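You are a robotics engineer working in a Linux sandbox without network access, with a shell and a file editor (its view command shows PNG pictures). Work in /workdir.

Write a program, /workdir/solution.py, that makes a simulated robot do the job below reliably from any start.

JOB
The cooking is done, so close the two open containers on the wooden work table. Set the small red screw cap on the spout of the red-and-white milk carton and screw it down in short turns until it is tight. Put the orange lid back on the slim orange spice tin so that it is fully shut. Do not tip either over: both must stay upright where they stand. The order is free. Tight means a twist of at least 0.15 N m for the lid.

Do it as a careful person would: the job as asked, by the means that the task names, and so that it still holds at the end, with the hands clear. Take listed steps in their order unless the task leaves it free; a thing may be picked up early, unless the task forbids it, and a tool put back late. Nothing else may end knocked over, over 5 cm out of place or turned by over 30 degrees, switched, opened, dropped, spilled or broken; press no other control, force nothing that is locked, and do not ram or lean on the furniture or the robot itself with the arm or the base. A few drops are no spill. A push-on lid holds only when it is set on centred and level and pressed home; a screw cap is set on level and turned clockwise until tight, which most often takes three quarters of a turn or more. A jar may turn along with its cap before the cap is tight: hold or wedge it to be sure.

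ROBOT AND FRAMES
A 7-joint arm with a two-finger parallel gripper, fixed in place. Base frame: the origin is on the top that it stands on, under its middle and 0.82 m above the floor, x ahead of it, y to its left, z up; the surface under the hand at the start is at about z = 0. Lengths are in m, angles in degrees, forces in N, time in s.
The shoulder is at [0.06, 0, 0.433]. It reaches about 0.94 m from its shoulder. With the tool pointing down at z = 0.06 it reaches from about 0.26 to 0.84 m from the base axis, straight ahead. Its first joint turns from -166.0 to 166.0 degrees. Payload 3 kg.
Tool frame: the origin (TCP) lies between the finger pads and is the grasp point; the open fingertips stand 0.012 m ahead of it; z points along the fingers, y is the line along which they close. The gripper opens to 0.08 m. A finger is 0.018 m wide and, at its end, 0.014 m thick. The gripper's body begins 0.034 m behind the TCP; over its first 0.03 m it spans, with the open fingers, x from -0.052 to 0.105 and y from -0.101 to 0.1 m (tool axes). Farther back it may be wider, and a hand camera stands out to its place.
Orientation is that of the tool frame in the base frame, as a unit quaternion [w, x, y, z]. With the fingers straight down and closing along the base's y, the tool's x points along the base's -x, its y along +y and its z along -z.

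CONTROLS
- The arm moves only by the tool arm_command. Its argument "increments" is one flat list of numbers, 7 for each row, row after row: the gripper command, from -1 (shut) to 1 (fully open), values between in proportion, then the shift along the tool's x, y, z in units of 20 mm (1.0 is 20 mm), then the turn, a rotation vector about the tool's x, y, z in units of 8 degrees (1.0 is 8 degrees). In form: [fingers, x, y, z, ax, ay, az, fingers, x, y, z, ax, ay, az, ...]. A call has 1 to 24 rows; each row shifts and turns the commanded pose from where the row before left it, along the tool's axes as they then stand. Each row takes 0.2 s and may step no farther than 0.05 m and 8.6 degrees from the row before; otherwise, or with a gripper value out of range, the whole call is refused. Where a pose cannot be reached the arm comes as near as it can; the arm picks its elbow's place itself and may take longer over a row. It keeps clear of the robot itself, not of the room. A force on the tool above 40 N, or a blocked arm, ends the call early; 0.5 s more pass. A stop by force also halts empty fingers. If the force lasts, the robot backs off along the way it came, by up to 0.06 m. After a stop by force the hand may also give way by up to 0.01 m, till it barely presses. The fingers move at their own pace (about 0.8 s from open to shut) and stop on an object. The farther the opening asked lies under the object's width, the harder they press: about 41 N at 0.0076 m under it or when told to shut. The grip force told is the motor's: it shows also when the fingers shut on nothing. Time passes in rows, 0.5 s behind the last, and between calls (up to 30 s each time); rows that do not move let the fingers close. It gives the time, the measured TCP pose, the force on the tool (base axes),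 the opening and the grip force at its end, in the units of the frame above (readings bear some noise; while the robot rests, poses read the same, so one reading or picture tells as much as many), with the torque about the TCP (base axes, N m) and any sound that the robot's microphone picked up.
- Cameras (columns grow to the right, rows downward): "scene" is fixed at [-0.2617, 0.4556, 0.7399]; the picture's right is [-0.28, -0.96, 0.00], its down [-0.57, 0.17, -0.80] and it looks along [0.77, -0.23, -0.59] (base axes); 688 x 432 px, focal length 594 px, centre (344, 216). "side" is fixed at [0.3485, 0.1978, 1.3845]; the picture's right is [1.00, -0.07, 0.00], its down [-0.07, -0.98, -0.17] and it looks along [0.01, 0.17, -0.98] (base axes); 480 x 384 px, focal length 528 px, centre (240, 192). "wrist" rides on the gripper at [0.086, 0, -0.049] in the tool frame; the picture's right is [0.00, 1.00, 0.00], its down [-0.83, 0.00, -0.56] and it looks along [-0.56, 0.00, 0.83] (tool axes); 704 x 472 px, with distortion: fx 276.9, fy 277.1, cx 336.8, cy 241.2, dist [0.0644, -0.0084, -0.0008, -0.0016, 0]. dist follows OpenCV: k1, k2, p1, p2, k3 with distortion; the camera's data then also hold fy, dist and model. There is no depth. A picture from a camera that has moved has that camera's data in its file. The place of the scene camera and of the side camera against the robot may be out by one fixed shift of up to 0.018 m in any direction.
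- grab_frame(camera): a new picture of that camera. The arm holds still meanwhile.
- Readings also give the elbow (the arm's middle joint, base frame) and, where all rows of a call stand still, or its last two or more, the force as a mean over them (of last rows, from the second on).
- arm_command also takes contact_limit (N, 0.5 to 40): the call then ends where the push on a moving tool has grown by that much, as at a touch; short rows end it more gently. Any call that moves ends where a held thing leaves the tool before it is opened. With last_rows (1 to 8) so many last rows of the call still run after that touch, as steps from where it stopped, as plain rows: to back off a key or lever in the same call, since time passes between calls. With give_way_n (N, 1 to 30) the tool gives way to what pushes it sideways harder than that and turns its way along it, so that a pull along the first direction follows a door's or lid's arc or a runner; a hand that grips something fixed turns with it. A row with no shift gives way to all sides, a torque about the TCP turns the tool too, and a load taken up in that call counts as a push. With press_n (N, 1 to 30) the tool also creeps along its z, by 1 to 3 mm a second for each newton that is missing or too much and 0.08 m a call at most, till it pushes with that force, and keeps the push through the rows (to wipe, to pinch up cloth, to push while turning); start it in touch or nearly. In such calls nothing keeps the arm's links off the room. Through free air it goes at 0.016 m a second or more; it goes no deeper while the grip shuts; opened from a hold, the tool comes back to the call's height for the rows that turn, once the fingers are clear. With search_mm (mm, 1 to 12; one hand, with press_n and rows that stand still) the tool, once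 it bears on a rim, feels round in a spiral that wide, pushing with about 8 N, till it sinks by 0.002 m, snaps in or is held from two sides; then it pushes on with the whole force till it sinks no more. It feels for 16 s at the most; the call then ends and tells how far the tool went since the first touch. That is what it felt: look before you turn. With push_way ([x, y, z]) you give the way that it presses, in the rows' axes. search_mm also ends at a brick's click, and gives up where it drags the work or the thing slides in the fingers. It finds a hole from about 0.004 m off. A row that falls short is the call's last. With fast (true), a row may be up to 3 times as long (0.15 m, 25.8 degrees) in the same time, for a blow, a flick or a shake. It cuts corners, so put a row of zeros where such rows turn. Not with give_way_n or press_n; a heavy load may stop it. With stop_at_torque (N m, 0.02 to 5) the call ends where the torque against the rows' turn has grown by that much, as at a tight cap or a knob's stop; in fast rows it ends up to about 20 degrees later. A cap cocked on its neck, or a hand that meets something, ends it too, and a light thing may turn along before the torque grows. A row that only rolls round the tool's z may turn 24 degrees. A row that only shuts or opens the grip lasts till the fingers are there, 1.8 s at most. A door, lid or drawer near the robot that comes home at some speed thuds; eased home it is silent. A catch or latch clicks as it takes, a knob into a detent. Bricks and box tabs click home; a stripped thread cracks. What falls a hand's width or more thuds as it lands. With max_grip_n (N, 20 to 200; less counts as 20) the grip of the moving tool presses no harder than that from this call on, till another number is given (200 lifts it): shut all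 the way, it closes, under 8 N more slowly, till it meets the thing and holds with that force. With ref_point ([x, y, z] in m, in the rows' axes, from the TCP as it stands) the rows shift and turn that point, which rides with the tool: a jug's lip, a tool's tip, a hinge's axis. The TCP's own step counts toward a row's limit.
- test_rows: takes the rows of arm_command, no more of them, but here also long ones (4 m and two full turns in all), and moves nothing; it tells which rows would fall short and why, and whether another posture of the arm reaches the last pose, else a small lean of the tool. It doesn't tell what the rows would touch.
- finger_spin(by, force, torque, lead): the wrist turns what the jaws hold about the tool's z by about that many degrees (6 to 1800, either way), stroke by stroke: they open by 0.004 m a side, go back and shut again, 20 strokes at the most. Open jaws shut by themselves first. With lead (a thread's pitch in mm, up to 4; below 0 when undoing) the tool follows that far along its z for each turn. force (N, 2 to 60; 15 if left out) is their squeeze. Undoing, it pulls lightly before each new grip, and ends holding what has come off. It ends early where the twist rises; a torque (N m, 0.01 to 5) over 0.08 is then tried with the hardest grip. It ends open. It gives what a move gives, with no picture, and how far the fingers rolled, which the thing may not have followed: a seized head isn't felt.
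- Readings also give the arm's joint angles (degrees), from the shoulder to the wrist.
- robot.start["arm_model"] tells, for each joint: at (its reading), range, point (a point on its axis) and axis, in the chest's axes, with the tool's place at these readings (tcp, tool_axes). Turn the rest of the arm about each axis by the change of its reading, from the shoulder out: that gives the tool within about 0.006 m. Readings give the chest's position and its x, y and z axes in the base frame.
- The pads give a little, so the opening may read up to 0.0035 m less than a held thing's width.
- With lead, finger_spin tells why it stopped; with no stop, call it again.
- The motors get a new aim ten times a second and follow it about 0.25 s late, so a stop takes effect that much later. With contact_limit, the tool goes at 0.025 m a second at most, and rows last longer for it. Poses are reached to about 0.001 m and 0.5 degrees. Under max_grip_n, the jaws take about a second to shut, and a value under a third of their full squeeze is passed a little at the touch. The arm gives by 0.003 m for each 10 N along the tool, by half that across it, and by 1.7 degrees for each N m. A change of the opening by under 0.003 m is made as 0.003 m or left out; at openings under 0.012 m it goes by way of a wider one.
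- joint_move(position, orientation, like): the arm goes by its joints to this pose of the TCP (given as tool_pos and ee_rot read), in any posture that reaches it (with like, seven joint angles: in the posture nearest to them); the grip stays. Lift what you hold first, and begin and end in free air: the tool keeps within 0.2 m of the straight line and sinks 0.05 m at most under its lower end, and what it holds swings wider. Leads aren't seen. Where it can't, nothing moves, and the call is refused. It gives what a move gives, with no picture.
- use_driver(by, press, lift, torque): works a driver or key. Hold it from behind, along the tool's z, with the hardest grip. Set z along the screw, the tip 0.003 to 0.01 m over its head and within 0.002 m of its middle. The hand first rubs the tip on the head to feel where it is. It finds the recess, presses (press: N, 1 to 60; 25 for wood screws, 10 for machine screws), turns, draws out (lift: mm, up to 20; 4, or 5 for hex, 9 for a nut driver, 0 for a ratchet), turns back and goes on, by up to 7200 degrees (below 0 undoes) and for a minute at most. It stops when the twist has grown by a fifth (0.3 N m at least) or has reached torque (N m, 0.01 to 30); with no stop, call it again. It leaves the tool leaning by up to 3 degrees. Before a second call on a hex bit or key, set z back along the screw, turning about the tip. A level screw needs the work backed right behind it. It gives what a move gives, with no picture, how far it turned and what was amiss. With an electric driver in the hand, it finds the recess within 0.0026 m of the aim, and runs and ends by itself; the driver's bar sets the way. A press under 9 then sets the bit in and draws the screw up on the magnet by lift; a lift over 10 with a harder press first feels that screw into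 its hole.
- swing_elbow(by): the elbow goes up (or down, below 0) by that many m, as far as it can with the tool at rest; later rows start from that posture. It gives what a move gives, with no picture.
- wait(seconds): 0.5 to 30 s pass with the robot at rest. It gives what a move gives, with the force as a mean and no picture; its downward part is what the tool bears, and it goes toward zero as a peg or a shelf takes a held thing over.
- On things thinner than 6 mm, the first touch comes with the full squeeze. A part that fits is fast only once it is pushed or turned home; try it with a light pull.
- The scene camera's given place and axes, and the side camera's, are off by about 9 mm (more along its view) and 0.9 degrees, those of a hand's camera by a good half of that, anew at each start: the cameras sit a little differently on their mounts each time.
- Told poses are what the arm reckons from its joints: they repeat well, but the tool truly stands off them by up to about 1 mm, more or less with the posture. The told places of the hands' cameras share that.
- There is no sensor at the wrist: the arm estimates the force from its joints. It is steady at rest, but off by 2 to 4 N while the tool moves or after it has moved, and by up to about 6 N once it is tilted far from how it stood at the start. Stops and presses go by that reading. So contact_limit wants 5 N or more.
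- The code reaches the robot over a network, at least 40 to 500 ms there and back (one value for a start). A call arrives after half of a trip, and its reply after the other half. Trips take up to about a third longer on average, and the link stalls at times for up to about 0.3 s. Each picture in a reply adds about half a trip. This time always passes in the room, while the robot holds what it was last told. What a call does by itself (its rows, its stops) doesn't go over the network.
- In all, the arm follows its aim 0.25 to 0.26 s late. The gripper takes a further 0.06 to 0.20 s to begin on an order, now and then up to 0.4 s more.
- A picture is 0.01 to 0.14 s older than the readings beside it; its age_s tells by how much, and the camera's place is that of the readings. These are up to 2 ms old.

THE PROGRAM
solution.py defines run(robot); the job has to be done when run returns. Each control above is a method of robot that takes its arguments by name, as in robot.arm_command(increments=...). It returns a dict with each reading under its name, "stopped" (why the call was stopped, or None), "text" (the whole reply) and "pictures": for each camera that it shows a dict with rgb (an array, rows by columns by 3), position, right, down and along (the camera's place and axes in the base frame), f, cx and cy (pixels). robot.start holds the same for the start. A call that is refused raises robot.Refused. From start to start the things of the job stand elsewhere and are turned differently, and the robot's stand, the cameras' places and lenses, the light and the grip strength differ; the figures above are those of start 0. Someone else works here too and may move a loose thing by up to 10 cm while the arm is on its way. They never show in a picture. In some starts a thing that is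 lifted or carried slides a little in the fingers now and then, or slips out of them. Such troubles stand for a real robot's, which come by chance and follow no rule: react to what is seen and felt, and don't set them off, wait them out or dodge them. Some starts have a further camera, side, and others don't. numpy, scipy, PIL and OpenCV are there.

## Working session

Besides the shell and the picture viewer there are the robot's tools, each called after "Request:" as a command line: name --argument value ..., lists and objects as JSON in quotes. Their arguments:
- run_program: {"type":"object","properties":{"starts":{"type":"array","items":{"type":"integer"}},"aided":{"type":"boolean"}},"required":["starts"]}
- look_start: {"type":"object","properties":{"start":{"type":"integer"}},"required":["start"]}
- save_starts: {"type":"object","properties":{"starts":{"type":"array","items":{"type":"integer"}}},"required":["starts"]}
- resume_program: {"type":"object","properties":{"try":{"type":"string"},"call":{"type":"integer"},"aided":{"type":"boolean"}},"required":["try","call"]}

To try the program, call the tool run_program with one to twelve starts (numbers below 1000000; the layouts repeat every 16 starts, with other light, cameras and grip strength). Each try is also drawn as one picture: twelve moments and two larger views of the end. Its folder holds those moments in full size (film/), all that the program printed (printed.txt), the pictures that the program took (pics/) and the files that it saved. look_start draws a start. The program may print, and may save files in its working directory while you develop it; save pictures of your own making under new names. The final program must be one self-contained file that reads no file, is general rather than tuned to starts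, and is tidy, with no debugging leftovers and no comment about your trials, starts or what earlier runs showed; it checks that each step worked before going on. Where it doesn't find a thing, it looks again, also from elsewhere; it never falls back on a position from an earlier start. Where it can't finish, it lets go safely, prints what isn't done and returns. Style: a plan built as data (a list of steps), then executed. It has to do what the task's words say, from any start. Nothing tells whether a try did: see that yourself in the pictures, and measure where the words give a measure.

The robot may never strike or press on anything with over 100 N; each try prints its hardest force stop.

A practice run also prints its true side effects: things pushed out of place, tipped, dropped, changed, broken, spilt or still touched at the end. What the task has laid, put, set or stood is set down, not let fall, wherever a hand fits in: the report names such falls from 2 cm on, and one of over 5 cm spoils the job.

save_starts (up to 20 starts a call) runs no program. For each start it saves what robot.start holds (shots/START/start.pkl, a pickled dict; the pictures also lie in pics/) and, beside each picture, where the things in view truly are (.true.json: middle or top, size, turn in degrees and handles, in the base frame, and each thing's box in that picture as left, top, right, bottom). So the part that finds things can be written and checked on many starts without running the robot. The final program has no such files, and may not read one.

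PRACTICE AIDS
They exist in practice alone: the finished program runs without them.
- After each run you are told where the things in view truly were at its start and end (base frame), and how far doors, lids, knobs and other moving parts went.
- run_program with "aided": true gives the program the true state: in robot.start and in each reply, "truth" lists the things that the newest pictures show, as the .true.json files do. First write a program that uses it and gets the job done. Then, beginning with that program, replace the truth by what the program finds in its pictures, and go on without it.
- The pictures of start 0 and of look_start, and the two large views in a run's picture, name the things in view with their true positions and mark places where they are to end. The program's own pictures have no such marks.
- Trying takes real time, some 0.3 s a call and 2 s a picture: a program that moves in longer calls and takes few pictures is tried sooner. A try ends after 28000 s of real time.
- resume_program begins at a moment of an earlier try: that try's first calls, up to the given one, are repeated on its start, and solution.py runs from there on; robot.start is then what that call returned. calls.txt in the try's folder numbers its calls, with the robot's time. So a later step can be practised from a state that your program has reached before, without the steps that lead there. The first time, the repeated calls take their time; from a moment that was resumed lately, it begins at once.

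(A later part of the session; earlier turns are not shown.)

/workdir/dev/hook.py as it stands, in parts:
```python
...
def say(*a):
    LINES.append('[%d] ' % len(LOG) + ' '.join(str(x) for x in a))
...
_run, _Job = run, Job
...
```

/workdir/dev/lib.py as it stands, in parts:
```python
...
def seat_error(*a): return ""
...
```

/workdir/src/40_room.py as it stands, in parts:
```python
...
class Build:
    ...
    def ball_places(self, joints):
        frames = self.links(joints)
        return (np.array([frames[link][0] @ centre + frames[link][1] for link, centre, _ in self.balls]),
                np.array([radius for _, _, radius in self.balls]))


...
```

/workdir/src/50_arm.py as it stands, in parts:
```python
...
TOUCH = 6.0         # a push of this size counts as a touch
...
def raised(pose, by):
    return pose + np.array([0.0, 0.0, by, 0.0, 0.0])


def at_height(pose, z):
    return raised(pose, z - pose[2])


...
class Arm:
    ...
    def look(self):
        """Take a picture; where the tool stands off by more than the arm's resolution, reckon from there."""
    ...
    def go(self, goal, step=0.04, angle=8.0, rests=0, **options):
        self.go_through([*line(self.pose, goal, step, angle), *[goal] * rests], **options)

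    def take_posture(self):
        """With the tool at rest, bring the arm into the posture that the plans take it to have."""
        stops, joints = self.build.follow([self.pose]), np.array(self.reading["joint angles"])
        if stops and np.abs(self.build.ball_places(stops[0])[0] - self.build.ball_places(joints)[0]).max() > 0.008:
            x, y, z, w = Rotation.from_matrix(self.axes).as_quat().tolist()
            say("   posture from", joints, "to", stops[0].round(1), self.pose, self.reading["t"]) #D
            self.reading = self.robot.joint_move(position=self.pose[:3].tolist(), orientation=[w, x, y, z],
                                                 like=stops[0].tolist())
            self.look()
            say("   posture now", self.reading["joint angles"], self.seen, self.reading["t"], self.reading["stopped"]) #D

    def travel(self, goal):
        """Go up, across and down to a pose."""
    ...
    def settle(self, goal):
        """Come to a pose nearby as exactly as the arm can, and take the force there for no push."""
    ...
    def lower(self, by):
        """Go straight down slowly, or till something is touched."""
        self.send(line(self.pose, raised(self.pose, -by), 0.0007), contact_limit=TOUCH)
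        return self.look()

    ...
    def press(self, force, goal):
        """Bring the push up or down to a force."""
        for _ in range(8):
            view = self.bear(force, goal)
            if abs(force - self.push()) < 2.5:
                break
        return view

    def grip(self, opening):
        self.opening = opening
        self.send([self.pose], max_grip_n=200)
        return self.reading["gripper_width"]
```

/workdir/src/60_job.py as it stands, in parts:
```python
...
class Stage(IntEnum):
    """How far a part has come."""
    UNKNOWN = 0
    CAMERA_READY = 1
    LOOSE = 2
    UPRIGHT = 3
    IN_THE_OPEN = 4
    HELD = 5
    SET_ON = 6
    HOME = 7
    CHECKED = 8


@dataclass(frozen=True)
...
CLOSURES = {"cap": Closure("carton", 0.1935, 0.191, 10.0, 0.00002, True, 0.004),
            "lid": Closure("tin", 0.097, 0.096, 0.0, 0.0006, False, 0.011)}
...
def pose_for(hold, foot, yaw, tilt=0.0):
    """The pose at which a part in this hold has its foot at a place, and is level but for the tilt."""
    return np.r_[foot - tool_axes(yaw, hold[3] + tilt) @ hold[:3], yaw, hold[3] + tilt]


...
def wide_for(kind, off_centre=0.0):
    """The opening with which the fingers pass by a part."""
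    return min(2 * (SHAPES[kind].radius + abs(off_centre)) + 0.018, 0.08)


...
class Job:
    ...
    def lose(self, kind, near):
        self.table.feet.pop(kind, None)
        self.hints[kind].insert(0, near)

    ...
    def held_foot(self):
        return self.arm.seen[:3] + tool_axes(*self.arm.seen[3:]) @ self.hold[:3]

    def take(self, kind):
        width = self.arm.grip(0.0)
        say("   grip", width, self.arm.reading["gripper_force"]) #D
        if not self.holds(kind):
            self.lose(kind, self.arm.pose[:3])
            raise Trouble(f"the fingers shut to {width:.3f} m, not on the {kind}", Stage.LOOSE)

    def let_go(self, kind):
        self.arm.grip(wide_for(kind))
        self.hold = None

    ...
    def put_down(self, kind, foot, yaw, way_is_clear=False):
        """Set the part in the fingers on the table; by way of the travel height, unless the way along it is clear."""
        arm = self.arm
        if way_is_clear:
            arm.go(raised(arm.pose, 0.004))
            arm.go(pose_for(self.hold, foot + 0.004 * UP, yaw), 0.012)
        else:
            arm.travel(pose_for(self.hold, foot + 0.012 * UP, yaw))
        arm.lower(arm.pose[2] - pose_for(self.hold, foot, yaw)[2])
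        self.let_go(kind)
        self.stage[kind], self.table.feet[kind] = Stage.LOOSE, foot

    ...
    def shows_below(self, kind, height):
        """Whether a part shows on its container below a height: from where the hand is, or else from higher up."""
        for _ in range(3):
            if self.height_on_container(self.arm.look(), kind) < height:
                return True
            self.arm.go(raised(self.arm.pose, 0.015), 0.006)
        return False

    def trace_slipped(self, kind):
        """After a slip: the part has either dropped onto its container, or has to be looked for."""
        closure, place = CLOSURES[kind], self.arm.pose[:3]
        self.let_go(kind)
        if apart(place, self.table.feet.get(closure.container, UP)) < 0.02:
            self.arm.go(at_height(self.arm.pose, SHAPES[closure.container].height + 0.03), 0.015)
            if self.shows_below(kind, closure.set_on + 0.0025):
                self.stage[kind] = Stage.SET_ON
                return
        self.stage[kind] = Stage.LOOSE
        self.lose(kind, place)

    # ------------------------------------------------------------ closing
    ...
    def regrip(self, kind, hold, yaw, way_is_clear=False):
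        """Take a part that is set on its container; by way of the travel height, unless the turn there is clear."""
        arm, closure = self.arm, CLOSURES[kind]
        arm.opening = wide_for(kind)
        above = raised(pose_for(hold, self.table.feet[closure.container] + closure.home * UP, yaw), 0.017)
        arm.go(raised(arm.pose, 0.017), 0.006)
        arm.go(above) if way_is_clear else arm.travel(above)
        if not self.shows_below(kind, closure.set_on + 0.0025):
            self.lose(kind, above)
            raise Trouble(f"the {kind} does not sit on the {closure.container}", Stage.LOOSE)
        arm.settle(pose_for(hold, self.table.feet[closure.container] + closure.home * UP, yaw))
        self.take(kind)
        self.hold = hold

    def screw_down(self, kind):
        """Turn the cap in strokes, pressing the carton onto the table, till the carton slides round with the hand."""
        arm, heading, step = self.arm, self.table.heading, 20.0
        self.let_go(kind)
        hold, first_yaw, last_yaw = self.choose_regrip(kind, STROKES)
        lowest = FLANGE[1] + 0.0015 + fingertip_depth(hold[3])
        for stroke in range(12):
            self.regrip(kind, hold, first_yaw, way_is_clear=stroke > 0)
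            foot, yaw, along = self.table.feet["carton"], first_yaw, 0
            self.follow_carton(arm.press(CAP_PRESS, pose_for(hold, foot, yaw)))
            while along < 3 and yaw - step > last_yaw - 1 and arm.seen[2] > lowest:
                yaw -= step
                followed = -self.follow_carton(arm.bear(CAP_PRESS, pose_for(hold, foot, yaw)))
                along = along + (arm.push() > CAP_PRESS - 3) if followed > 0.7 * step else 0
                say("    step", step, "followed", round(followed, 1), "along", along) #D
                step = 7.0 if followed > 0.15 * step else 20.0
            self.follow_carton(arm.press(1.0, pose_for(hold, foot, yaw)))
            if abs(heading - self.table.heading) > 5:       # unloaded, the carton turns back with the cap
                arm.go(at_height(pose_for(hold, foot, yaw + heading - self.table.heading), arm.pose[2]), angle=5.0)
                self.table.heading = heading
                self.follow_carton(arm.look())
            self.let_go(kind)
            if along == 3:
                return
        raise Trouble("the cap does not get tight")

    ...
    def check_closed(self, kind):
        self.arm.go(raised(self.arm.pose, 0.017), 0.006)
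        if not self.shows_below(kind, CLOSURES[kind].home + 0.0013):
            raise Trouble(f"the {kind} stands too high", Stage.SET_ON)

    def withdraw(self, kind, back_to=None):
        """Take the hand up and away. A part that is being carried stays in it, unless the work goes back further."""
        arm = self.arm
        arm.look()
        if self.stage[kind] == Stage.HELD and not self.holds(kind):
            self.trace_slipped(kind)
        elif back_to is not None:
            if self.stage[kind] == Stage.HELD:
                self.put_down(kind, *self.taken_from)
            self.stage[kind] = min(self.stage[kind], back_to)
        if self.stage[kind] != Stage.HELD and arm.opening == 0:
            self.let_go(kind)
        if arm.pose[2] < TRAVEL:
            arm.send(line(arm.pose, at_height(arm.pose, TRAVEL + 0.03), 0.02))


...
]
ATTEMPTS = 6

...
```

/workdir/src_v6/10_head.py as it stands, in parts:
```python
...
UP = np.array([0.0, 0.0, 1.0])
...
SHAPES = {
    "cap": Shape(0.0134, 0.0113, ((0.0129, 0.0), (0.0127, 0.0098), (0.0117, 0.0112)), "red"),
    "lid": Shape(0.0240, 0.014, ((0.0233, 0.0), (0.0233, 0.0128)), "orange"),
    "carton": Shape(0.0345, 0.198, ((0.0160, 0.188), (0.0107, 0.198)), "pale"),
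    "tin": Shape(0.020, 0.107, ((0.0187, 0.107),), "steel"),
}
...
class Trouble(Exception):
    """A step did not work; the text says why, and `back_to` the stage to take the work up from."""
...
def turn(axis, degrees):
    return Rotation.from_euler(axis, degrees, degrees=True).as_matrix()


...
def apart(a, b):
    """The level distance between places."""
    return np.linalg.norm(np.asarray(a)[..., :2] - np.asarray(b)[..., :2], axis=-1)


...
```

```bash
cd /workdir && python - <<'E'
def sub(path, old, new):
    s=open(path).read(); assert s.count(old)==1,(path,old,s.count(old)); open(path,'w').write(s.replace(old,new))
J='src/60_job.py'
sub('src/50_arm.py','''        if stops and np.abs(self.build.ball_places(stops[0])[0] - self.build.ball_places(joints)[0]).max() > 0.008:''','''        if stops and np.abs(stops[0] - joints).max() > 3.0:''')
sub(J,'''    SET_ON = 6
    HOME = 7
    CHECKED = 8
''','''    SET_ON = 6
    CAUGHT = 7      # by its thread or its snap, so that lifting it would lift the container
    HOME = 8
    CHECKED = 9
''')
sub(J,'''        arm.lower(arm.pose[2] - pose_for(self.hold, foot, yaw)[2])
        self.let_go(kind)
''','''        arm.lower(arm.pose[2] - pose_for(self.hold, foot, yaw)[2] + 0.008)
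        say("   put down", arm.seen, self.held_foot(), arm.reading["wrist_force"], seat_error(kind)) #D
        if self.held_foot()[2] < -0.007:
            raise Trouble(f"there is no table under the {kind}")
        self.let_go(kind)
''')
sub(J,'''        """After a slip: the part has either dropped onto its container, or has to be looked for."""
        closure, place = CLOSURES[kind], self.arm.pose[:3]
        self.let_go(kind)
        if apart(place, self.table.feet.get(closure.container, UP)) < 0.02:
            self.arm.go(at_height(self.arm.pose, SHAPES[closure.container].height + 0.03), 0.015)
            if self.shows_below(kind, closure.set_on + 0.0025):
                self.stage[kind] = Stage.SET_ON
                return
        self.stage[kind] = Stage.LOOSE
        self.lose(kind, place)
''','''        """After a slip: a part is first sought on its container if it was over it, else on the table."""
        place = self.arm.pose[:3]
        self.let_go(kind)
        self.lose(kind, place)
        over = apart(place, self.table.feet.get(CLOSURES[kind].container, UP)) < 0.02
        self.stage[kind] = Stage.SET_ON if over else Stage.LOOSE
''')
sub(J,'''        arm.go(raised(arm.pose, 0.017), 0.006)
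        arm.go(above) if way_is_clear else arm.travel(above)
        if not self.shows_below(kind, closure.set_on + 0.0025):
            self.lose(kind, above)
            raise Trouble(f"the {kind} does not sit on the {closure.container}", Stage.LOOSE)
        arm.settle(pose_for(hold, self.table.feet[closure.container] + closure.home * UP, yaw))
        self.take(kind)
        self.hold = hold
''','''        arm.go(raised(arm.pose, 0.017), 0.006)
        (arm.go if way_is_clear else arm.travel)(above)
        seated = self.shows_below(kind, closure.set_on + 0.0025)
        pose = pose_for(hold, self.table.feet[closure.container] + closure.home * UP, yaw)
        if not seated:      # feel for it
            arm.opening = wide_for(kind, 0.012)
            arm.go(pose, 0.004, contact_limit=TOUCH + 2)
        arm.settle(pose)
        self.take(kind)
        self.hold = hold
        if not seated and self.stage[kind] == Stage.SET_ON:
            self.stage[kind] = Stage.HELD
            raise Trouble(f"the {kind} lies askew on the {closure.container}", Stage.LOOSE)
''')
sub(J,'''            foot, yaw, along = self.table.feet["carton"], first_yaw, 0
''','''            self.stage[kind] = Stage.CAUGHT
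            foot, yaw, along = self.table.feet["carton"], first_yaw, 0
''')
sub(J,'''stands too high", Stage.SET_ON)''','''stands too high", Stage.CAUGHT)''')
sub(J,'''        elif back_to is not None:
''','''        elif back_to is not None and self.stage[kind] != Stage.CAUGHT:
''')
sub(J,"ATTEMPTS = 6","ATTEMPTS = 8")
E
sed -n '/def press_home/,/def withdraw/p' src/60_job.py
```

```text
    def press_home(self, kind):
        """Press the lid down; where it does not snap, ease off and try a little to each side."""
        arm = self.arm
        if self.hold is None:
            self.regrip(kind, *self.choose_regrip(kind, (0.0,))[:2])
        middle = arm.pose
        for nudge in NUDGES:
            pose = middle + np.r_[turn("z", middle[3]) @ nudge, 0.0, 0.0]
            arm.go(at_height(pose, arm.pose[2]), 0.002)
            arm.press(LID_PRESS, pose)
            say("    press", arm.seen, arm.push(), seat_error(kind)) #D
            arm.press(1.0, pose)
            if any("snap" in sound for sound in arm.sounds):
                self.let_go(kind)
                return
            arm.go(raised(arm.pose, 0.002))
        self.stage[kind] = Stage.HELD
        raise Trouble("the lid does not snap on", Stage.LOOSE)

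    def check_closed(self, kind):
        self.arm.go(raised(self.arm.pose, 0.017), 0.006)
        if not self.shows_below(kind, CLOSURES[kind].home + 0.0013):
            raise Trouble(f"the {kind} stands too high", Stage.CAUGHT)

    def withdraw(self, kind, back_to=None):
```

```bash
cd /workdir && python - <<'E'
def sub(path, old, new):
    s=open(path).read(); assert s.count(old)==1,(path,old,s.count(old)); open(path,'w').write(s.replace(old,new))
J='src/60_job.py'
sub(J,"[2] + 0.008)\n        say(\"   put down\"","[2] + 0.012)\n        say(\"   put down\"")
sub(J,"self.held_foot()[2] < -0.007","self.held_foot()[2] < -0.009")
sub(J,'''            arm.press(1.0, pose)
            if any("snap" in sound for sound in arm.sounds):
                self.let_go(kind)
''','''            if any("snap" in sound for sound in arm.sounds):
                self.stage[kind] = Stage.CAUGHT
            arm.press(1.0, pose)
            if self.stage[kind] == Stage.CAUGHT:
                self.let_go(kind)
''')
E
cat > dev/x_drop3.py <<'E'

# practice only: leaves each part once askew on its container, to exercise the recovery
_hook = _Job.hook_on
DROP = {}
def hook_on(self, kind, rim, yaw):
    if kind in DROP: return _hook(self, kind, rim, yaw)
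    DROP[kind] = 1
    rng = np.random.default_rng(int(abs(rim[0]) * 1e7) % 100000)
    off = turn('z', rng.uniform(0, 360)) @ [rng.uniform(0.003, 0.006) + (0.002 if kind == 'lid' else 0), 0, 0.002]
    arm = self.arm
    arm.settle(pose_for(self.hold, rim + off, yaw))
    arm.grip(wide_for(kind)); arm.go(raised(arm.pose, 0.025)); arm.grip(0.0); arm.look()
    say('   FORCED DROP result', off, seat_error(kind))
    raise Trouble('practice drop')
_Job.hook_on = hook_on
E
./build.sh dev dev/x_drop3.py
```

```text
1522 solution.py
```

Request:
run_program --starts '[10,13,40,42,44,45]' --aided true

```text
start 10: the program ran to its end; ended at 710 s after 592 calls; force stops 0; side effects: none; picture: runs/034_start10/film.png
truly, at the start (base frame, m): milk carton middle [0.334, 0.202, 0.099], turned 4.0 degrees; cinnamon tin middle [0.615, 0.515, 0.054], turned -111.0 degrees; coffee mill wheel middle [0.669, -0.047, 0.183], turned to 0.0 degrees (shut 0.0, open 360.0); unshelled almond middle [0.453, 0.069, 0.015], turned -135.0 degrees; unshelled almond middle [0.425, 0.095, 0.015], turned -137.0 degrees; unshelled almond middle [0.416, 0.034, 0.015], turned -131.0 degrees; unshelled almond middle [0.401, 0.117, 0.015], turned -131.0 degrees; unshelled almond middle [0.393, 0.059, 0.015], turned -145.0 degrees; glazed bowl middle [0.506, 0.202, 0.025], turned -42.0 degrees; almond basket middle [0.392, 0.06, 0.015], turned -135.0 degrees; unshelled almond middle [0.367, 0.083, 0.015], turned -131.0 degrees; unshelled almond middle [0.384, -0.001, 0.015], turned -143.0 degrees; unshelled almond middle [0.36, 0.026, 0.015], turned -143.0 degrees; unshelled almond middle [0.335, 0.052, 0.015], turned -126.0 degrees; green-banded coffee cup middle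 [0.609, 0.275, 0.029], turned 165.0 degrees; lid middle [0.41, 0.297, 0.006], turned 135.0 degrees
truly, at the end (base frame, m): milk carton middle [0.331, 0.202, 0.099], turned 4.0 degrees; cinnamon tin middle [0.614, 0.515, 0.054], turned -112.0 degrees; cinnamon tin lid middle [0.614, 0.515, 0.103], turned 121.0 degrees; chocolate box middle [0.725, 0.421, 0.05], turned -127.0 degrees; noodle box middle [0.817, 0.499, 0.06], turned -141.0 degrees; green-banded coffee cup middle [0.609, 0.275, 0.029], turned 165.0 degrees; brass weight middle [0.849, 0.304, 0.018], turned -135.0 degrees; brass weight middle [0.88, 0.336, 0.022], turned -135.0 degrees; brass weight middle [0.824, 0.279, 0.014], turned -135.0 degrees; glazed bowl middle [0.506, 0.202, 0.025], turned -42.0 degrees; lid middle [0.331, 0.202, 0.196], turned -26.0 degrees; brass weight middle [0.919, 0.375, 0.03], turned -135.0 degrees
truly, parts that move: coffee mill wheel turns from 0 (shut) to 360 (open) degrees: 0 at the start, 0 to 0 on the way, 0 at the end
Could not set the cap on the spout: practice drop
Could not screw the cap tight: the cap lies askew on the carton
Could not take the hand away: the arm did not get there: stopped in row 5: the held thing left the tool; the commanded pose is now the measured one
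Could not set the cap on the spout: the cap has slipped out
Could not screw the cap tight: the fingers shut to 0.021 m, not on the cap
Could not pick up the cap: the arm did not get there: stopped in row 11: the held thing left the tool; the commanded pose is now the measured one
Could not set the lid on the tin: practice drop
Could not press the lid home: the fingers shut to 0.040 m, not on the lid
Both containers are closed.

start 13: the program ran to its end; ended at 390 s after 402 calls; force stops 0; side effects: none; picture: runs/034_start13/film.png
truly, at the start (base frame, m): milk carton middle [0.314, 0.373, 0.099], turned -85.0 degrees; cinnamon tin middle [0.458, 0.432, 0.054], turned 161.0 degrees; coffee mill wheel middle [0.669, -0.047, 0.183], turned to 0.0 degrees (shut 0.0, open 360.0); glazed bowl middle [0.506, 0.202, 0.025], turned -42.0 degrees; unshelled almond middle [0.425, 0.095, 0.015], turned -137.0 degrees; unshelled almond middle [0.453, 0.069, 0.015], turned -135.0 degrees; unshelled almond middle [0.401, 0.117, 0.015], turned -131.0 degrees; unshelled almond middle [0.393, 0.059, 0.015], turned -145.0 degrees; unshelled almond middle [0.416, 0.034, 0.015], turned -131.0 degrees; unshelled almond middle [0.367, 0.083, 0.015], turned -131.0 degrees; almond basket middle [0.392, 0.06, 0.015], turned -135.0 degrees; green-banded coffee cup middle [0.609, 0.275, 0.029], turned 165.0 degrees; unshelled almond middle [0.36, 0.026, 0.015], turned -143.0 degrees; unshelled almond middle [0.335, 0.052, 0.015], turned -126.0 degrees; unshelled almond middle [0.384, -0.001, 0.015], turned -143.0 degrees; lid middle [0.41, 0.297, 0.006], turned 135.0 degrees
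truly, at the end (base frame, m): milk carton middle [0.313, 0.372, 0.099], turned -86.0 degrees; cinnamon tin middle [0.454, 0.432, 0.054], turned 162.0 degrees; lid middle [0.313, 0.372, 0.196], turned 65.0 degrees; cinnamon tin lid middle [0.454, 0.432, 0.103], turned -15.0 degrees; green-banded coffee cup middle [0.609, 0.275, 0.029], turned 165.0 degrees; glazed bowl middle [0.506, 0.202, 0.025], turned -42.0 degrees; chocolate box middle [0.725, 0.421, 0.05], turned -127.0 degrees; unshelled almond middle [0.401, 0.117, 0.015], turned -131.0 degrees; left table drawer middle [0.499, 0.398, -0.13], slid to 0.0 (shut 0.0, open 0.328); noodle box middle [0.817, 0.499, 0.06], turned -141.0 degrees; unshelled almond middle [0.425, 0.095, 0.015], turned -137.0 degrees
truly, parts that move: coffee mill wheel turns from 0 (shut) to 360 (open) degrees: 0 at the start, 0 to 0 on the way, 0 at the end; left table drawer slides from 0 (shut) to 328 (open) mm: 0 at the start, 0 to 0 on the way, 0 at the end
Could not set the cap on the spout: practice drop
Could not set the lid on the tin: practice drop
Could not press the lid home: the lid lies askew on the tin
Both containers are closed.

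start 40: the program ran to its end; ended at 584 s after 681 calls; force stops 0; side effects: none; picture: runs/034_start40/film.png
truly, at the start (base frame, m): milk carton middle [0.211, 0.299, 0.099], turned -161.0 degrees; cinnamon tin middle [0.535, 0.544, 0.054], turned 160.0 degrees; coffee mill wheel middle [0.633, -0.082, 0.183], turned to 0.0 degrees (shut 0.0, open 360.0); glazed bowl middle [0.47, 0.166, 0.025], turned -42.0 degrees; unshelled almond middle [0.418, 0.034, 0.015], turned -135.0 degrees; unshelled almond middle [0.389, 0.06, 0.015], turned -137.0 degrees; unshelled almond middle [0.366, 0.082, 0.015], turned -131.0 degrees; green-banded coffee cup middle [0.574, 0.239, 0.029], turned 165.0 degrees; unshelled almond middle [0.358, 0.024, 0.015], turned -145.0 degrees; unshelled almond middle [0.38, -0.001, 0.015], turned -131.0 degrees; unshelled almond middle [0.331, 0.048, 0.015], turned -131.0 degrees; almond basket middle [0.357, 0.025, 0.015], turned -135.0 degrees; lid middle [0.375, 0.262, 0.006], turned 135.0 degrees; unshelled almond middle [0.325, -0.009, 0.015], turned -143.0 degrees; unshelled almond middle [0.348, -0.036, 0.015], turned -143.0 degrees; unshelled almond middle [0.299, 0.017, 0.015], turned -126.0 degrees
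truly, at the end (base frame, m): milk carton middle [0.211, 0.296, 0.099], turned -162.0 degrees; cinnamon tin middle [0.535, 0.538, 0.054], turned 152.0 degrees; cinnamon tin lid middle [0.532, 0.493, 0.007], turned -111.0 degrees; chocolate box middle [0.689, 0.385, 0.05], turned -127.0 degrees; noodle box middle [0.781, 0.463, 0.06], turned -141.0 degrees; green-banded coffee cup middle [0.574, 0.239, 0.029], turned 165.0 degrees; lid middle [0.211, 0.296, 0.196], turned -155.0 degrees; glazed bowl middle [0.47, 0.166, 0.025], turned -42.0 degrees; brass weight middle [0.788, 0.244, 0.014], turned -135.0 degrees; left table drawer middle [0.464, 0.363, -0.13], slid to 0.0 (shut 0.0, open 0.328); brass weight middle [0.813, 0.269, 0.018], turned -135.0 degrees
truly, parts that move: coffee mill wheel turns from 0 (shut) to 360 (open) degrees: 0 at the start, 0 to 0 on the way, 0 at the end; left table drawer slides from 0 (shut) to 328 (open) mm: 0 at the start, 0 to 0 on the way, 0 at the end
Could not set the cap on the spout: practice drop
Could not set the lid on the tin: practice drop
Could not press the lid home: the lid does not snap on
Could not press the lid home: the fingers shut to 0.038 m, not on the lid
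Could not see that the lid lies right side up: the lid does not show from above where it seemed to be
Could not see that the lid lies right side up: the lid does not show from above where it seemed to be
Could not see that the lid lies right side up: the lid does not show from above where it seemed to be
Could not see that the lid lies right side up: the lid does not show from above where it seemed to be
Could not see that the lid lies right side up: the lid does not show from above where it seemed to be
Not done: see that the lid lies right side up; bring the lid into the open; pick up the lid; set the lid on the tin; press the lid home; check the lid

start 42: the program ran to its end; ended at 458 s after 409 calls; force stops 0; side effects: none; picture: runs/034_start42/film.png
truly, at the start (base frame, m): milk carton middle [0.334, 0.202, 0.099], turned 4.0 degrees; cinnamon tin middle [0.615, 0.515, 0.054], turned -111.0 degrees; coffee mill wheel middle [0.669, -0.047, 0.183], turned to 0.0 degrees (shut 0.0, open 360.0); unshelled almond middle [0.401, 0.117, 0.015], turned -131.0 degrees; unshelled almond middle [0.425, 0.095, 0.015], turned -137.0 degrees; glazed bowl middle [0.506, 0.202, 0.025], turned -42.0 degrees; unshelled almond middle [0.367, 0.083, 0.015], turned -131.0 degrees; unshelled almond middle [0.393, 0.059, 0.015], turned -145.0 degrees; unshelled almond middle [0.453, 0.069, 0.015], turned -135.0 degrees; almond basket middle [0.392, 0.06, 0.015], turned -135.0 degrees; unshelled almond middle [0.416, 0.034, 0.015], turned -131.0 degrees; unshelled almond middle [0.335, 0.052, 0.015], turned -126.0 degrees; unshelled almond middle [0.36, 0.026, 0.015], turned -143.0 degrees; unshelled almond middle [0.384, -0.001, 0.015], turned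 -143.0 degrees; lid middle [0.41, 0.297, 0.006], turned 135.0 degrees
truly, at the end (base frame, m): milk carton middle [0.334, 0.203, 0.099], turned 5.0 degrees; cinnamon tin middle [0.615, 0.515, 0.054], turned -113.0 degrees; cinnamon tin lid middle [0.615, 0.515, 0.103], turned 147.0 degrees; chocolate box middle [0.725, 0.421, 0.05], turned -127.0 degrees; noodle box middle [0.817, 0.499, 0.06], turned -141.0 degrees; green-banded coffee cup middle [0.609, 0.275, 0.029], turned 165.0 degrees; brass weight middle [0.849, 0.304, 0.018], turned -135.0 degrees; brass weight middle [0.824, 0.279, 0.014], turned -135.0 degrees; brass weight middle [0.88, 0.336, 0.022], turned -135.0 degrees; lid middle [0.334, 0.203, 0.196], turned 48.0 degrees; glazed bowl middle [0.506, 0.202, 0.025], turned -42.0 degrees; brass weight middle [0.919, 0.375, 0.03], turned -135.0 degrees
truly, parts that move: coffee mill wheel turns from 0 (shut) to 360 (open) degrees: 0 at the start, 0 to 0 on the way, 0 at the end
Could not set the cap on the spout: practice drop
Could not set the lid on the tin: practice drop
Could not press the lid home: the lid lies askew on the tin
Both containers are closed.

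start 44: the program ran to its end; ended at 681 s after 662 calls; force stops 1, the hardest at 47 N; side effects: tin tipped; milk/cap on the floor; tin/cap on the floor; tin was pushed out of place; tin/cap was dropped, not set down; milk/cap was dropped, not set down; picture: runs/034_start44/film.png
truly, at the start (base frame, m): milk carton middle [0.372, 0.416, 0.099], turned 138.0 degrees; cinnamon tin middle [0.504, 0.651, 0.054], turned -53.0 degrees; lid middle [0.41, 0.297, 0.006], turned 135.0 degrees; cinnamon tin lid middle [0.488, 0.516, 0.007], turned 135.0 degrees
truly, at the end (base frame, m): milk carton middle [0.38, 0.418, 0.099], turned 75.0 degrees; cinnamon tin middle [0.461, 0.557, 0.02], turned -31.0 degrees; coffee mill wheel middle [0.669, -0.047, 0.183], turned to 0.0 degrees (shut 0.0, open 360.0); unshelled almond middle [0.384, -0.001, 0.015], turned -143.0 degrees; unshelled almond middle [0.416, 0.034, 0.015], turned -131.0 degrees; unshelled almond middle [0.36, 0.026, 0.015], turned -143.0 degrees; unshelled almond middle [0.393, 0.059, 0.015], turned -145.0 degrees; almond cracker lever middle [0.563, -0.309, 0.231], turned to -0.0 degrees (shut 0.0, open 80.0); unshelled almond middle [0.335, 0.052, 0.015], turned -126.0 degrees; unshelled almond middle [0.367, 0.083, 0.015], turned -131.0 degrees; unshelled almond middle [0.453, 0.069, 0.015], turned -135.0 degrees; almond basket middle [0.392, 0.06, 0.015], turned -135.0 degrees; unshelled almond middle [0.425, 0.095, 0.015], turned -137.0 degrees; unshelled almond middle [0.401, 0.117, 0.015], turned -131.0 degrees; small clay dish middle [0.262, -0.035, 0.015], turned 135.0 degrees
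truly, parts that move: coffee mill wheel turns from 0 (shut) to 360 (open) degrees: 0 at the start, 0 to 0 on the way, 0 at the end; almond cracker lever turns from 0 (shut) to 80 (open) degrees: -0 at the start, -0 to -0 on the way, -0 at the end
Could not set the cap on the spout: practice drop
Could not screw the cap tight: the carton's top is not where it was
Could not screw the cap tight: the carton's top is not where it was
Could not screw the cap tight: the carton's top is not where it was
Could not screw the cap tight: the fingers shut to 0.021 m, not on the cap
Could not screw the cap tight: the fingers shut to 0.021 m, not on the cap
Could not screw the cap tight: the fingers shut to 0.021 m, not on the cap
Could not screw the cap tight: the fingers shut to 0.021 m, not on the cap
Could not set the lid on the tin: practice drop
Could not press the lid home: the lid lies askew on the tin
Could not take the hand away: the arm did not get there: stopped in row 9: the force on the tool passed its limit at 47 N (the readings are from after the stop); the commanded pose is now the measured one
Could not set the lid on the tin: the lid has slipped out
Could not press the lid home: the fingers shut to 0.000 m, not on the lid
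Could not see that the lid lies right side up: the lid is nowhere to be seen
Could not see that the lid lies right side up: the lid is nowhere to be seen
Could not see that the lid lies right side up: the lid is nowhere to be seen
Could not see that the lid lies right side up: the lid is nowhere to be seen
Not done: screw the cap tight; check the cap; see that the lid lies right side up; bring the lid into the open; pick up the lid; set the lid on the tin; press the lid home; check the lid

start 45: the program ran to its end; ended at 689 s after 497 calls; force stops 1, the hardest at 43 N; side effects: tin tipped; spilled 4 ml or g; tin was pushed out of place; milk/cap was dropped, not set down; tin/cap was dropped, not set down; something was spilt; picture: runs/034_start45/film.png
truly, at the start (base frame, m): milk carton middle [0.314, 0.373, 0.099], turned -85.0 degrees; cinnamon tin middle [0.458, 0.432, 0.054], turned 161.0 degrees; cinnamon tin lid middle [0.488, 0.516, 0.007], turned 135.0 degrees; lid middle [0.41, 0.297, 0.006], turned 135.0 degrees
truly, at the end (base frame, m): milk carton middle [0.314, 0.373, 0.099], turned -85.0 degrees; cinnamon tin middle [0.545, 0.395, 0.02], turned -119.0 degrees; coffee mill wheel middle [0.669, -0.047, 0.183], turned to 0.0 degrees (shut 0.0, open 360.0); almond cracker lever middle [0.563, -0.309, 0.231], turned to -0.0 degrees (shut 0.0, open 80.0); citrus press lever middle [0.45, -0.436, 0.346], turned to -0.0 degrees (shut 0.0, open 80.0); unshelled almond middle [0.384, -0.001, 0.015], turned -143.0 degrees; unshelled almond middle [0.36, 0.026, 0.015], turned -143.0 degrees; unshelled almond middle [0.416, 0.034, 0.015], turned -131.0 degrees; unshelled almond middle [0.393, 0.059, 0.015],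 turned -145.0 degrees; unshelled almond middle [0.335, 0.052, 0.015], turned -126.0 degrees; almond basket middle [0.392, 0.06, 0.015], turned -135.0 degrees; unshelled almond middle [0.453, 0.069, 0.015], turned -135.0 degrees; unshelled almond middle [0.367, 0.083, 0.015], turned -131.0 degrees; small clay dish middle [0.262, -0.035, 0.015], turned 135.0 degrees; unshelled almond middle [0.425, 0.095, 0.015], turned -137.0 degrees; drinking glass middle [0.237, -0.166, 0.045], turned 44.0 degrees
truly, parts that move: coffee mill wheel turns from 0 (shut) to 360 (open) degrees: 0 at the start, 0 to 0 on the way, 0 at the end; almond cracker lever turns from 0 (shut) to 80 (open) degrees: -0 at the start, -0 to -0 on the way, -0 at the end; citrus press lever turns from 0 (shut) to 80 (open) degrees: -0 at the start, -0 to -0 on the way, -0 at the end
Could not set the cap on the spout: practice drop
Could not screw the cap tight: the cap lies askew on the carton
Could not take the hand away: the arm did not get there: stopped in row 6: the held thing left the tool; the commanded pose is now the measured one
Could not set the cap on the spout: the cap has slipped out
Could not screw the cap tight: the fingers shut to 0.021 m, not on the cap
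Could not set the lid on the tin: practice drop
Could not press the lid home: the lid lies askew on the tin
Could not take the hand away: the arm did not get there: stopped in row 9: the force on the tool passed its limit at 43 N (the readings are from after the stop); the commanded pose is now the measured one
Could not set the lid on the tin: the lid has slipped out
Could not press the lid home: the fingers shut to 0.000 m, not on the lid
Could not see that the lid lies right side up: the lid is nowhere to be seen
Could not see that the lid lies right side up: the lid is nowhere to be seen
Could not see that the lid lies right side up: the lid is nowhere to be seen
Could not see that the lid lies right side up: the lid is nowhere to be seen
Not done: see that the lid lies right side up; bring the lid into the open; pick up the lid; set the lid on the tin; press the lid home; check the lid
```

```bash
cd /workdir && for s in 44 45; do echo "=== $s"; awk '/FORCED DROP/{n++} n==2' runs/034_start$s/dbg.txt | grep -v "recognise\|weak\|posture" | head -24 | cut -c1-210; done
```

```text
=== 44
[515]    FORCED DROP result [-0.0061 -0.0006  0.002 ] part [0.496, 0.65, 0.108] tilt 25 cont [0.504, 0.651] yaw -53.0 tilt 0 rel 32.0
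[515] PRINT Could not set the lid on the tin: practice drop
[518] STEP press the lid home 529.0
[518]    regrip 0.0 0.0 82.26308352112792 0.02
[524]       underside 0.0965 0.24 0.83 part [0.496, 0.65, 0.108] tilt 25 cont [0.504, 0.651] yaw -53.0 tilt 0 rel 32.0
[526]       underside 0.0965 0.22 0.85 part [0.496, 0.65, 0.108] tilt 25 cont [0.504, 0.651] yaw -53.0 tilt 0 rel 32.0
[528]       underside 0.0978 0.23 0.85 part [0.496, 0.65, 0.108] tilt 25 cont [0.504, 0.651] yaw -53.0 tilt 0 rel 32.0
[533]    grip 0.0448 24.9
[533] PRINT Could not press the lid home: the lid lies askew on the tin
[535]    TRUE MOVE cinnamon tin [0.507 0.65  0.054] -> [0.509 0.649 0.21 ] tilt 3
[536]    TRUE MOVE cinnamon tin [0.509 0.649 0.21 ] -> [0.373 0.303 0.209] tilt 6
[537]    TRUE MOVE cinnamon tin [0.373 0.303 0.209] -> [0.372 0.29  0.057] tilt 17
[537]    TRUE MOVE cinnamon tin lid [0.366 0.303 0.269] -> [0.379 0.309 0.111] tilt 40
[537]    stopped: stopped in row 9: the force on the tool passed its limit at 47 N (the readings are from after the stop); the commanded pose is now the measured one [0.3713, 0.3083, 0.1023] [ 0.3666  0.3046  0
[538] PRINT Could not take the hand away: the arm did not get there: stopped in row 9: the force on the tool passed its limit at 47 N (the readings are from after the stop); the commanded pose is now the measur
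[538] STEP set the lid on the tin 557.5
[538]   set on: room 0.02 yaw 82.26308352112792
[539]    TRUE MOVE cinnamon tin [0.37  0.291 0.058] -> [0.368 0.29  0.225] tilt 17
[540]    TRUE MOVE cinnamon tin [0.368 0.29  0.225] -> [0.504 0.631 0.229] tilt 18
[542]    TRUE MOVE cinnamon tin [0.504 0.631 0.229] -> [0.505 0.634 0.118] tilt 18
[543] PRINT Could not set the lid on the tin: the lid has slipped out
[545]    HEARD thud, thud
[545]    TRUE MOVE cinnamon tin [0.505 0.634 0.119] -> [0.461 0.557 0.02 ] tilt 90
[546] STEP press the lid home 569.1
=== 45
[340]    FORCED DROP result [-0.0044  0.0025  0.002 ] part [0.452, 0.435, 0.108] tilt 21 cont [0.458, 0.432] yaw 161.0 tilt 0 rel -175.0
[340] PRINT Could not set the lid on the tin: practice drop
[343] STEP press the lid home 474.5
[343]    regrip 0.0 0.0 68.32212680142527 0.02
[349]       underside 0.0981 0.24 0.9 part [0.452, 0.435, 0.108] tilt 21 cont [0.458, 0.432] yaw 161.0 tilt 0 rel -175.0
[351]       underside 0.0989 0.24 0.88 part [0.452, 0.435, 0.108] tilt 21 cont [0.458, 0.432] yaw 161.0 tilt 0 rel -175.0
[353]       underside 0.0999 0.26 0.91 part [0.452, 0.435, 0.108] tilt 21 cont [0.458, 0.432] yaw 161.0 tilt 0 rel -175.0
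[358]    grip 0.0451 25.7
[358] PRINT Could not press the lid home: the lid lies askew on the tin
[360]    TRUE MOVE cinnamon tin [0.46  0.431 0.054] -> [0.462 0.43  0.212] tilt 2
[361]    TRUE MOVE cinnamon tin [0.462 0.43  0.212] -> [0.484 0.521 0.211] tilt 4
[364]    TRUE MOVE cinnamon tin [0.483 0.522 0.211] -> [0.483 0.524 0.054] tilt 0
[364]    TRUE MOVE cinnamon tin lid [0.485 0.516 0.272] -> [0.492 0.515 0.107] tilt 31
[364]    stopped: stopped in row 9: the force on the tool passed its limit at 43 N (the readings are from after the stop); the commanded pose is now the measured one [0.4939, 0.5218, 0.1025] [  0.4876   0.5161 
[365] PRINT Could not take the hand away: the arm did not get there: stopped in row 9: the force on the tool passed its limit at 43 N (the readings are from after the stop); the commanded pose is now the measur
[365] STEP set the lid on the tin 512.3
[365]   set on: room 0.02 yaw 68.32212680142527
[366]    TRUE MOVE cinnamon tin [0.483 0.522 0.054] -> [0.483 0.523 0.216] tilt 7
[367]    TRUE MOVE cinnamon tin [0.483 0.523 0.216] -> [0.468 0.437 0.216] tilt 6
[371]    TRUE MOVE cinnamon tin [0.467 0.437 0.215] -> [0.467 0.437 0.109] tilt 7
[372] PRINT Could not set the lid on the tin: the lid has slipped out
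[374]    TRUE MOVE cinnamon tin [0.467 0.437 0.109] -> [0.546 0.397 0.02 ] tilt 90
[374]    TRUE MOVE cinnamon tin lid [0.461 0.439 0.165] -> [0.479 0.439 0.009] tilt 5
[375] STEP press the lid home 530.4
```

```bash
cd /workdir && for s in 44 45 10; do echo "=== $s"; awk '/FORCED DROP/{n++} n==1' runs/034_start$s/dbg.txt | grep -v "recognise\|weak\|posture\|followed" | head -24 | cut -c1-210; done; grep -h "FORCED DROP" runs/034*/dbg.txt | cut -c1-170
```

```text
=== 44
[59]    FORCED DROP result [0.002  0.0029 0.002 ] part [0.376, 0.423, 0.199] tilt 38 cont [0.372, 0.416] yaw 138.0 tilt 0 rel -8.0
[59] PRINT Could not set the cap on the spout: practice drop
[62] STEP screw the cap tight 60.5
[63]    regrip 0.0 100.0 123.22701079445324 0.02
[69]       flange [ 0.372   0.4155 -0.    ] 0.6 err [ 0.  -0.5]
[69]       underside 0.1909 0.43 0.54 part [0.376, 0.423, 0.199] tilt 38 cont [0.372, 0.416] yaw 138.0 tilt 0 rel -8.0
[72]    grip 0.0276 25.2
[86]       heading 47.6 0.65 tool [  0.3729   0.4165   0.2068 123.2032   0.1307] 20.9 -0.07 part [0.372, 0.419, 0.201] tilt 35 cont [0.371, 0.415] yaw 138.0 tilt 0 rel -6.0
[88]       heading 39.8 0.69 tool [  0.3724   0.4136   0.205  103.3036   0.338 ] 18.7 0.01 part [0.372, 0.416, 0.201] tilt 40 cont [0.371, 0.412] yaw 130.0 tilt 1 rel -14.0
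[90]       heading 37.8 0.61 tool [ 0.3715  0.415   0.2044 96.2132 -0.1037] 21.6 -0.02 part [0.372, 0.416, 0.201] tilt 38 cont [0.37, 0.412] yaw 128.0 tilt 1 rel -16.0
[92]       heading 34.3 0.43 tool [ 0.37    0.4151  0.2043 89.3351  0.0765] 22.2 0.08 part [0.371, 0.417, 0.202] tilt 36 cont [0.368, 0.413] yaw 125.0 tilt 1 rel -20.0
[94]       heading 29.7 0.43 tool [ 0.3718  0.4151  0.2046 82.7548 -0.246 ] 24.1 0.08 part [0.373, 0.417, 0.202] tilt 36 cont [0.368, 0.413] yaw 119.0 tilt 1 rel -21.0
[96]       heading 25.6 0.46 tool [ 0.3713  0.4154  0.2025 75.0672  0.0689] 19.4 -0.03 part [0.372, 0.416, 0.201] tilt 37 cont [0.367, 0.414] yaw 117.0 tilt 1 rel -22.0
[98]       heading 22.0 0.49 tool [ 0.3711  0.4161  0.2023 68.1885  0.1723] 18.7 0.06 part [0.372, 0.416, 0.201] tilt 36 cont [0.366, 0.415] yaw 113.0 tilt 1 rel -24.0
[100]       heading 20.6 0.31 tool [ 0.3711  0.4169  0.2019 61.0295  0.4763] 20.3 0.09 part [0.372, 0.417, 0.201] tilt 36 cont [0.366, 0.417] yaw 107.0 tilt 1 rel -25.0
[102]       heading 9.2 0.56 tool [ 0.3729  0.4158  0.2019 53.8906  0.5451] 19.7 0.03 part [0.374, 0.416, 0.202] tilt 36 cont [0.369, 0.418] yaw 100.0 tilt 1 rel -25.0
[104]       heading 3.6 0.46 tool [ 0.3726  0.4153  0.2017 47.0468  0.9047] 21.0 0.06 part [0.373, 0.415, 0.201] tilt 35 cont [0.37, 0.419] yaw 95.0 tilt 1 rel -26.0
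[106]       heading 5.4 0.38 tool [ 0.3735  0.4156  0.2012 40.2177 -0.1964] 20.9 0.06 part [0.375, 0.415, 0.201] tilt 34 cont [0.372, 0.419] yaw 89.0 tilt 1 rel -27.0
[114]       heading 86.6 0.54 tool [ 0.3717  0.4148  0.2016 39.8924 -0.3385] 2.8 -0.01 part [0.372, 0.414, 0.202] tilt 34 cont [0.371, 0.418] yaw 88.0 tilt 1 rel -26.0
[116]       heading 45.8 0.42 tool [ 0.372   0.4146  0.2011 90.89   -0.3308] 3.3 -0.2 part [0.373, 0.414, 0.201] tilt 34 cont [0.37, 0.414] yaw 137.0 tilt 0 rel -23.0
[120]       flange [0.3697 0.4144 0.    ] 0.48 err [-0.3  0.4]
[120]       underside 0.1973 0.0 0.95 part [0.376, 0.412, 0.2] tilt 45 cont [0.37, 0.414] yaw 137.0 tilt 0 rel -28.0
[122]       flange [0.3696 0.4142 0.    ] 0.47 err [-0.4  0.2]
[122]       underside 0.189 0.21 1.0 part [0.376, 0.412, 0.2] tilt 45 cont [0.37, 0.414] yaw 137.0 tilt 0 rel -28.0
=== 45
[78]    FORCED DROP result [ 0.0014 -0.0031  0.002 ] part [0.314, 0.364, 0.199] tilt 39 cont [0.314, 0.373] yaw -85.0 tilt 0 rel -51.0
[78] PRINT Could not set the cap on the spout: practice drop
[81] STEP screw the cap tight 128.7
[82]    regrip 0.0 100.0 124.88454284068263 0.02
[88]       flange [ 0.3143  0.3729 -0.    ] 0.33 err [ 0.3 -0.1]
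[88]       underside 0.198 0.0 0.6 part [0.314, 0.364, 0.199] tilt 39 cont [0.314, 0.373] yaw -85.0 tilt 0 rel -51.0
[90]       flange [0.3067 0.3769 0.    ] 0.42 err [-7.3  3.9]
[90]       underside 0.1978 0.0 0.45 part [0.314, 0.364, 0.199] tilt 39 cont [0.314, 0.373] yaw -85.0 tilt 0 rel -51.0
[92]       flange [0.308  0.3757 0.    ] 0.41 err [-6.   2.7]
[92]       underside 0.1954 0.0 0.91 part [0.314, 0.364, 0.199] tilt 39 cont [0.314, 0.373] yaw -85.0 tilt 0 rel -51.0
[97]    grip 0.0258 25.5
[97] PRINT Could not screw the cap tight: the cap lies askew on the carton
[103]    HEARD thud
[103]    TRUE MOVE lid [0.375 0.244 0.263] -> [0.3   0.267 0.012] tilt 33
[103]    stopped: stopped in row 6: the held thing left the tool; the commanded pose is now the measured one [0.3867, 0.24, 0.1422] [  0.387    0.2403   0.028  -15.7455   0.    ] [2.3, -1.4, -3.2]
[104]    TRUE MOVE lid [0.3   0.267 0.012] -> [0.283 0.254 0.006] tilt 0
[104] PRINT Could not take the hand away: the arm did not get there: stopped in row 6: the held thing left the tool; the commanded pose is now the measured one
[104] STEP set the cap on the spout 162.8
[104]   set on: room 0.02 yaw 80.66010569415138
[111] PRINT Could not set the cap on the spout: the cap has slipped out
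[114] STEP screw the cap tight 177.2
[115]    regrip 0.0 100.0 124.86246605534518 0.02
[121]       flange [ 0.3142  0.3731 -0.    ] 0.7 err [0.2 0.1]
[121]       underside 0.191 0.48 0.0 part [0.283, 0.254, 0.006] tilt 0 cont [0.314, 0.373] yaw -85.0 tilt 0 rel -176.0
=== 10
[72]    FORCED DROP result [-0.0046 -0.0035  0.002 ] part [0.325, 0.196, 0.199] tilt 38 cont [0.334, 0.202] yaw 4.0 tilt 0 rel 122.0
[72] PRINT Could not set the cap on the spout: practice drop
[75] STEP screw the cap tight 101.4
[76]    regrip 0.0 100.0 106.17073592845125 0.02
[82]       flange [0.3332 0.2018 0.    ] 0.46 err [-0.8 -0.2]
[82]       underside 0.1985 0.0 0.65 part [0.325, 0.196, 0.199] tilt 38 cont [0.334, 0.202] yaw 4.0 tilt 0 rel 122.0
[84]       flange [0.3332 0.2018 0.    ] 0.49 err [-0.8 -0.2]
[84]       underside 0.1993 0.0 0.61 part [0.325, 0.196, 0.199] tilt 38 cont [0.334, 0.202] yaw 4.0 tilt 0 rel 122.0
[86]       flange [0.333  0.2013 0.    ] 0.46 err [-1.  -0.7]
[86]       underside 0.1993 0.0 0.67 part [0.325, 0.196, 0.199] tilt 38 cont [0.334, 0.202] yaw 4.0 tilt 0 rel 122.0
[91]    grip 0.0265 23.0
[91] PRINT Could not screw the cap tight: the cap lies askew on the carton
[97]    HEARD thud
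[97]    TRUE MOVE lid [0.444 0.38  0.262] -> [0.42  0.357 0.006] tilt 179
[97]    stopped: stopped in row 5: the held thing left the tool; the commanded pose is now the measured one [0.4439, 0.3799, 0.1641] [ 0.4436  0.3793  0.028  70.4977  0.    ] [1.7, 1.3, -0.1]
[98] PRINT Could not take the hand away: the arm did not get there: stopped in row 5: the held thing left the tool; the commanded pose is now the measured one
[98] STEP set the cap on the spout 128.0
[98]   set on: room 0.02 yaw 61.15331878257435
[103] PRINT Could not set the cap on the spout: the cap has slipped out
[106] STEP screw the cap tight 136.4
[107]    regrip 0.0 100.0 106.18708297518396 0.02
[113]       flange [ 0.3321  0.2012 -0.    ] 0.72 err [-0.9  0.2]
[113]       underside 0.1915 0.45 0.0 part [0.42, 0.357, 0.006] tilt 180 cont [0.333, 0.201] yaw 4.0 tilt 0 rel -179.0
[115]       flange [ 0.3321  0.2013 -0.    ] 0.74 err [-0.9  0.3]
[72]    FORCED DROP result [-0.0046 -0.0035  0.002 ] part [0.325, 0.196, 0.199] tilt 38 cont [0.334, 0.202] yaw 4.0 tilt 0 rel 122.0
[442]    FORCED DROP result [-0.0043 -0.0046  0.002 ] part [0.47, 0.512, 0.007] tilt 180 cont [0.615, 0.515] yaw -111.0 tilt 0 rel 94.0
[79]    FORCED DROP result [0.0008 0.0037 0.002 ] part [0.315, 0.381, 0.199] tilt 38 cont [0.314, 0.373] yaw -85.0 tilt 0 rel 122.0
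[315]    FORCED DROP result [0.007  0.0008 0.002 ] part [0.465, 0.432, 0.108] tilt 22 cont [0.458, 0.432] yaw 161.0 tilt 0 rel -176.0
[79]    FORCED DROP result [-0.002   0.0047  0.002 ] part [0.208, 0.305, 0.199] tilt 38 cont [0.211, 0.299] yaw -161.0 tilt 0 rel 17.0
[309]    FORCED DROP result [-0.0023 -0.0068  0.002 ] part [0.531, 0.533, 0.107] tilt 30 cont [0.535, 0.544] yaw 160.0 tilt 0 rel -22.0
[78]    FORCED DROP result [-0.0032 -0.003   0.002 ] part [0.329, 0.196, 0.199] tilt 38 cont [0.334, 0.202] yaw 4.0 tilt 0 rel 116.0
[314]    FORCED DROP result [-0.0055 -0.0012  0.002 ] part [0.608, 0.513, 0.108] tilt 24 cont [0.615, 0.515] yaw -111.0 tilt 0 rel -102.0
[59]    FORCED DROP result [0.002  0.0029 0.002 ] part [0.376, 0.423, 0.199] tilt 38 cont [0.372, 0.416] yaw 138.0 tilt 0 rel -8.0
[515]    FORCED DROP result [-0.0061 -0.0006  0.002 ] part [0.496, 0.65, 0.108] tilt 25 cont [0.504, 0.651] yaw -53.0 tilt 0 rel 32.0
[78]    FORCED DROP result [ 0.0014 -0.0031  0.002 ] part [0.314, 0.364, 0.199] tilt 39 cont [0.314, 0.373] yaw -85.0 tilt 0 rel -51.0
[340]    FORCED DROP result [-0.0044  0.0025  0.002 ] part [0.452, 0.435, 0.108] tilt 21 cont [0.458, 0.432] yaw 161.0 tilt 0 rel -175.0
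```

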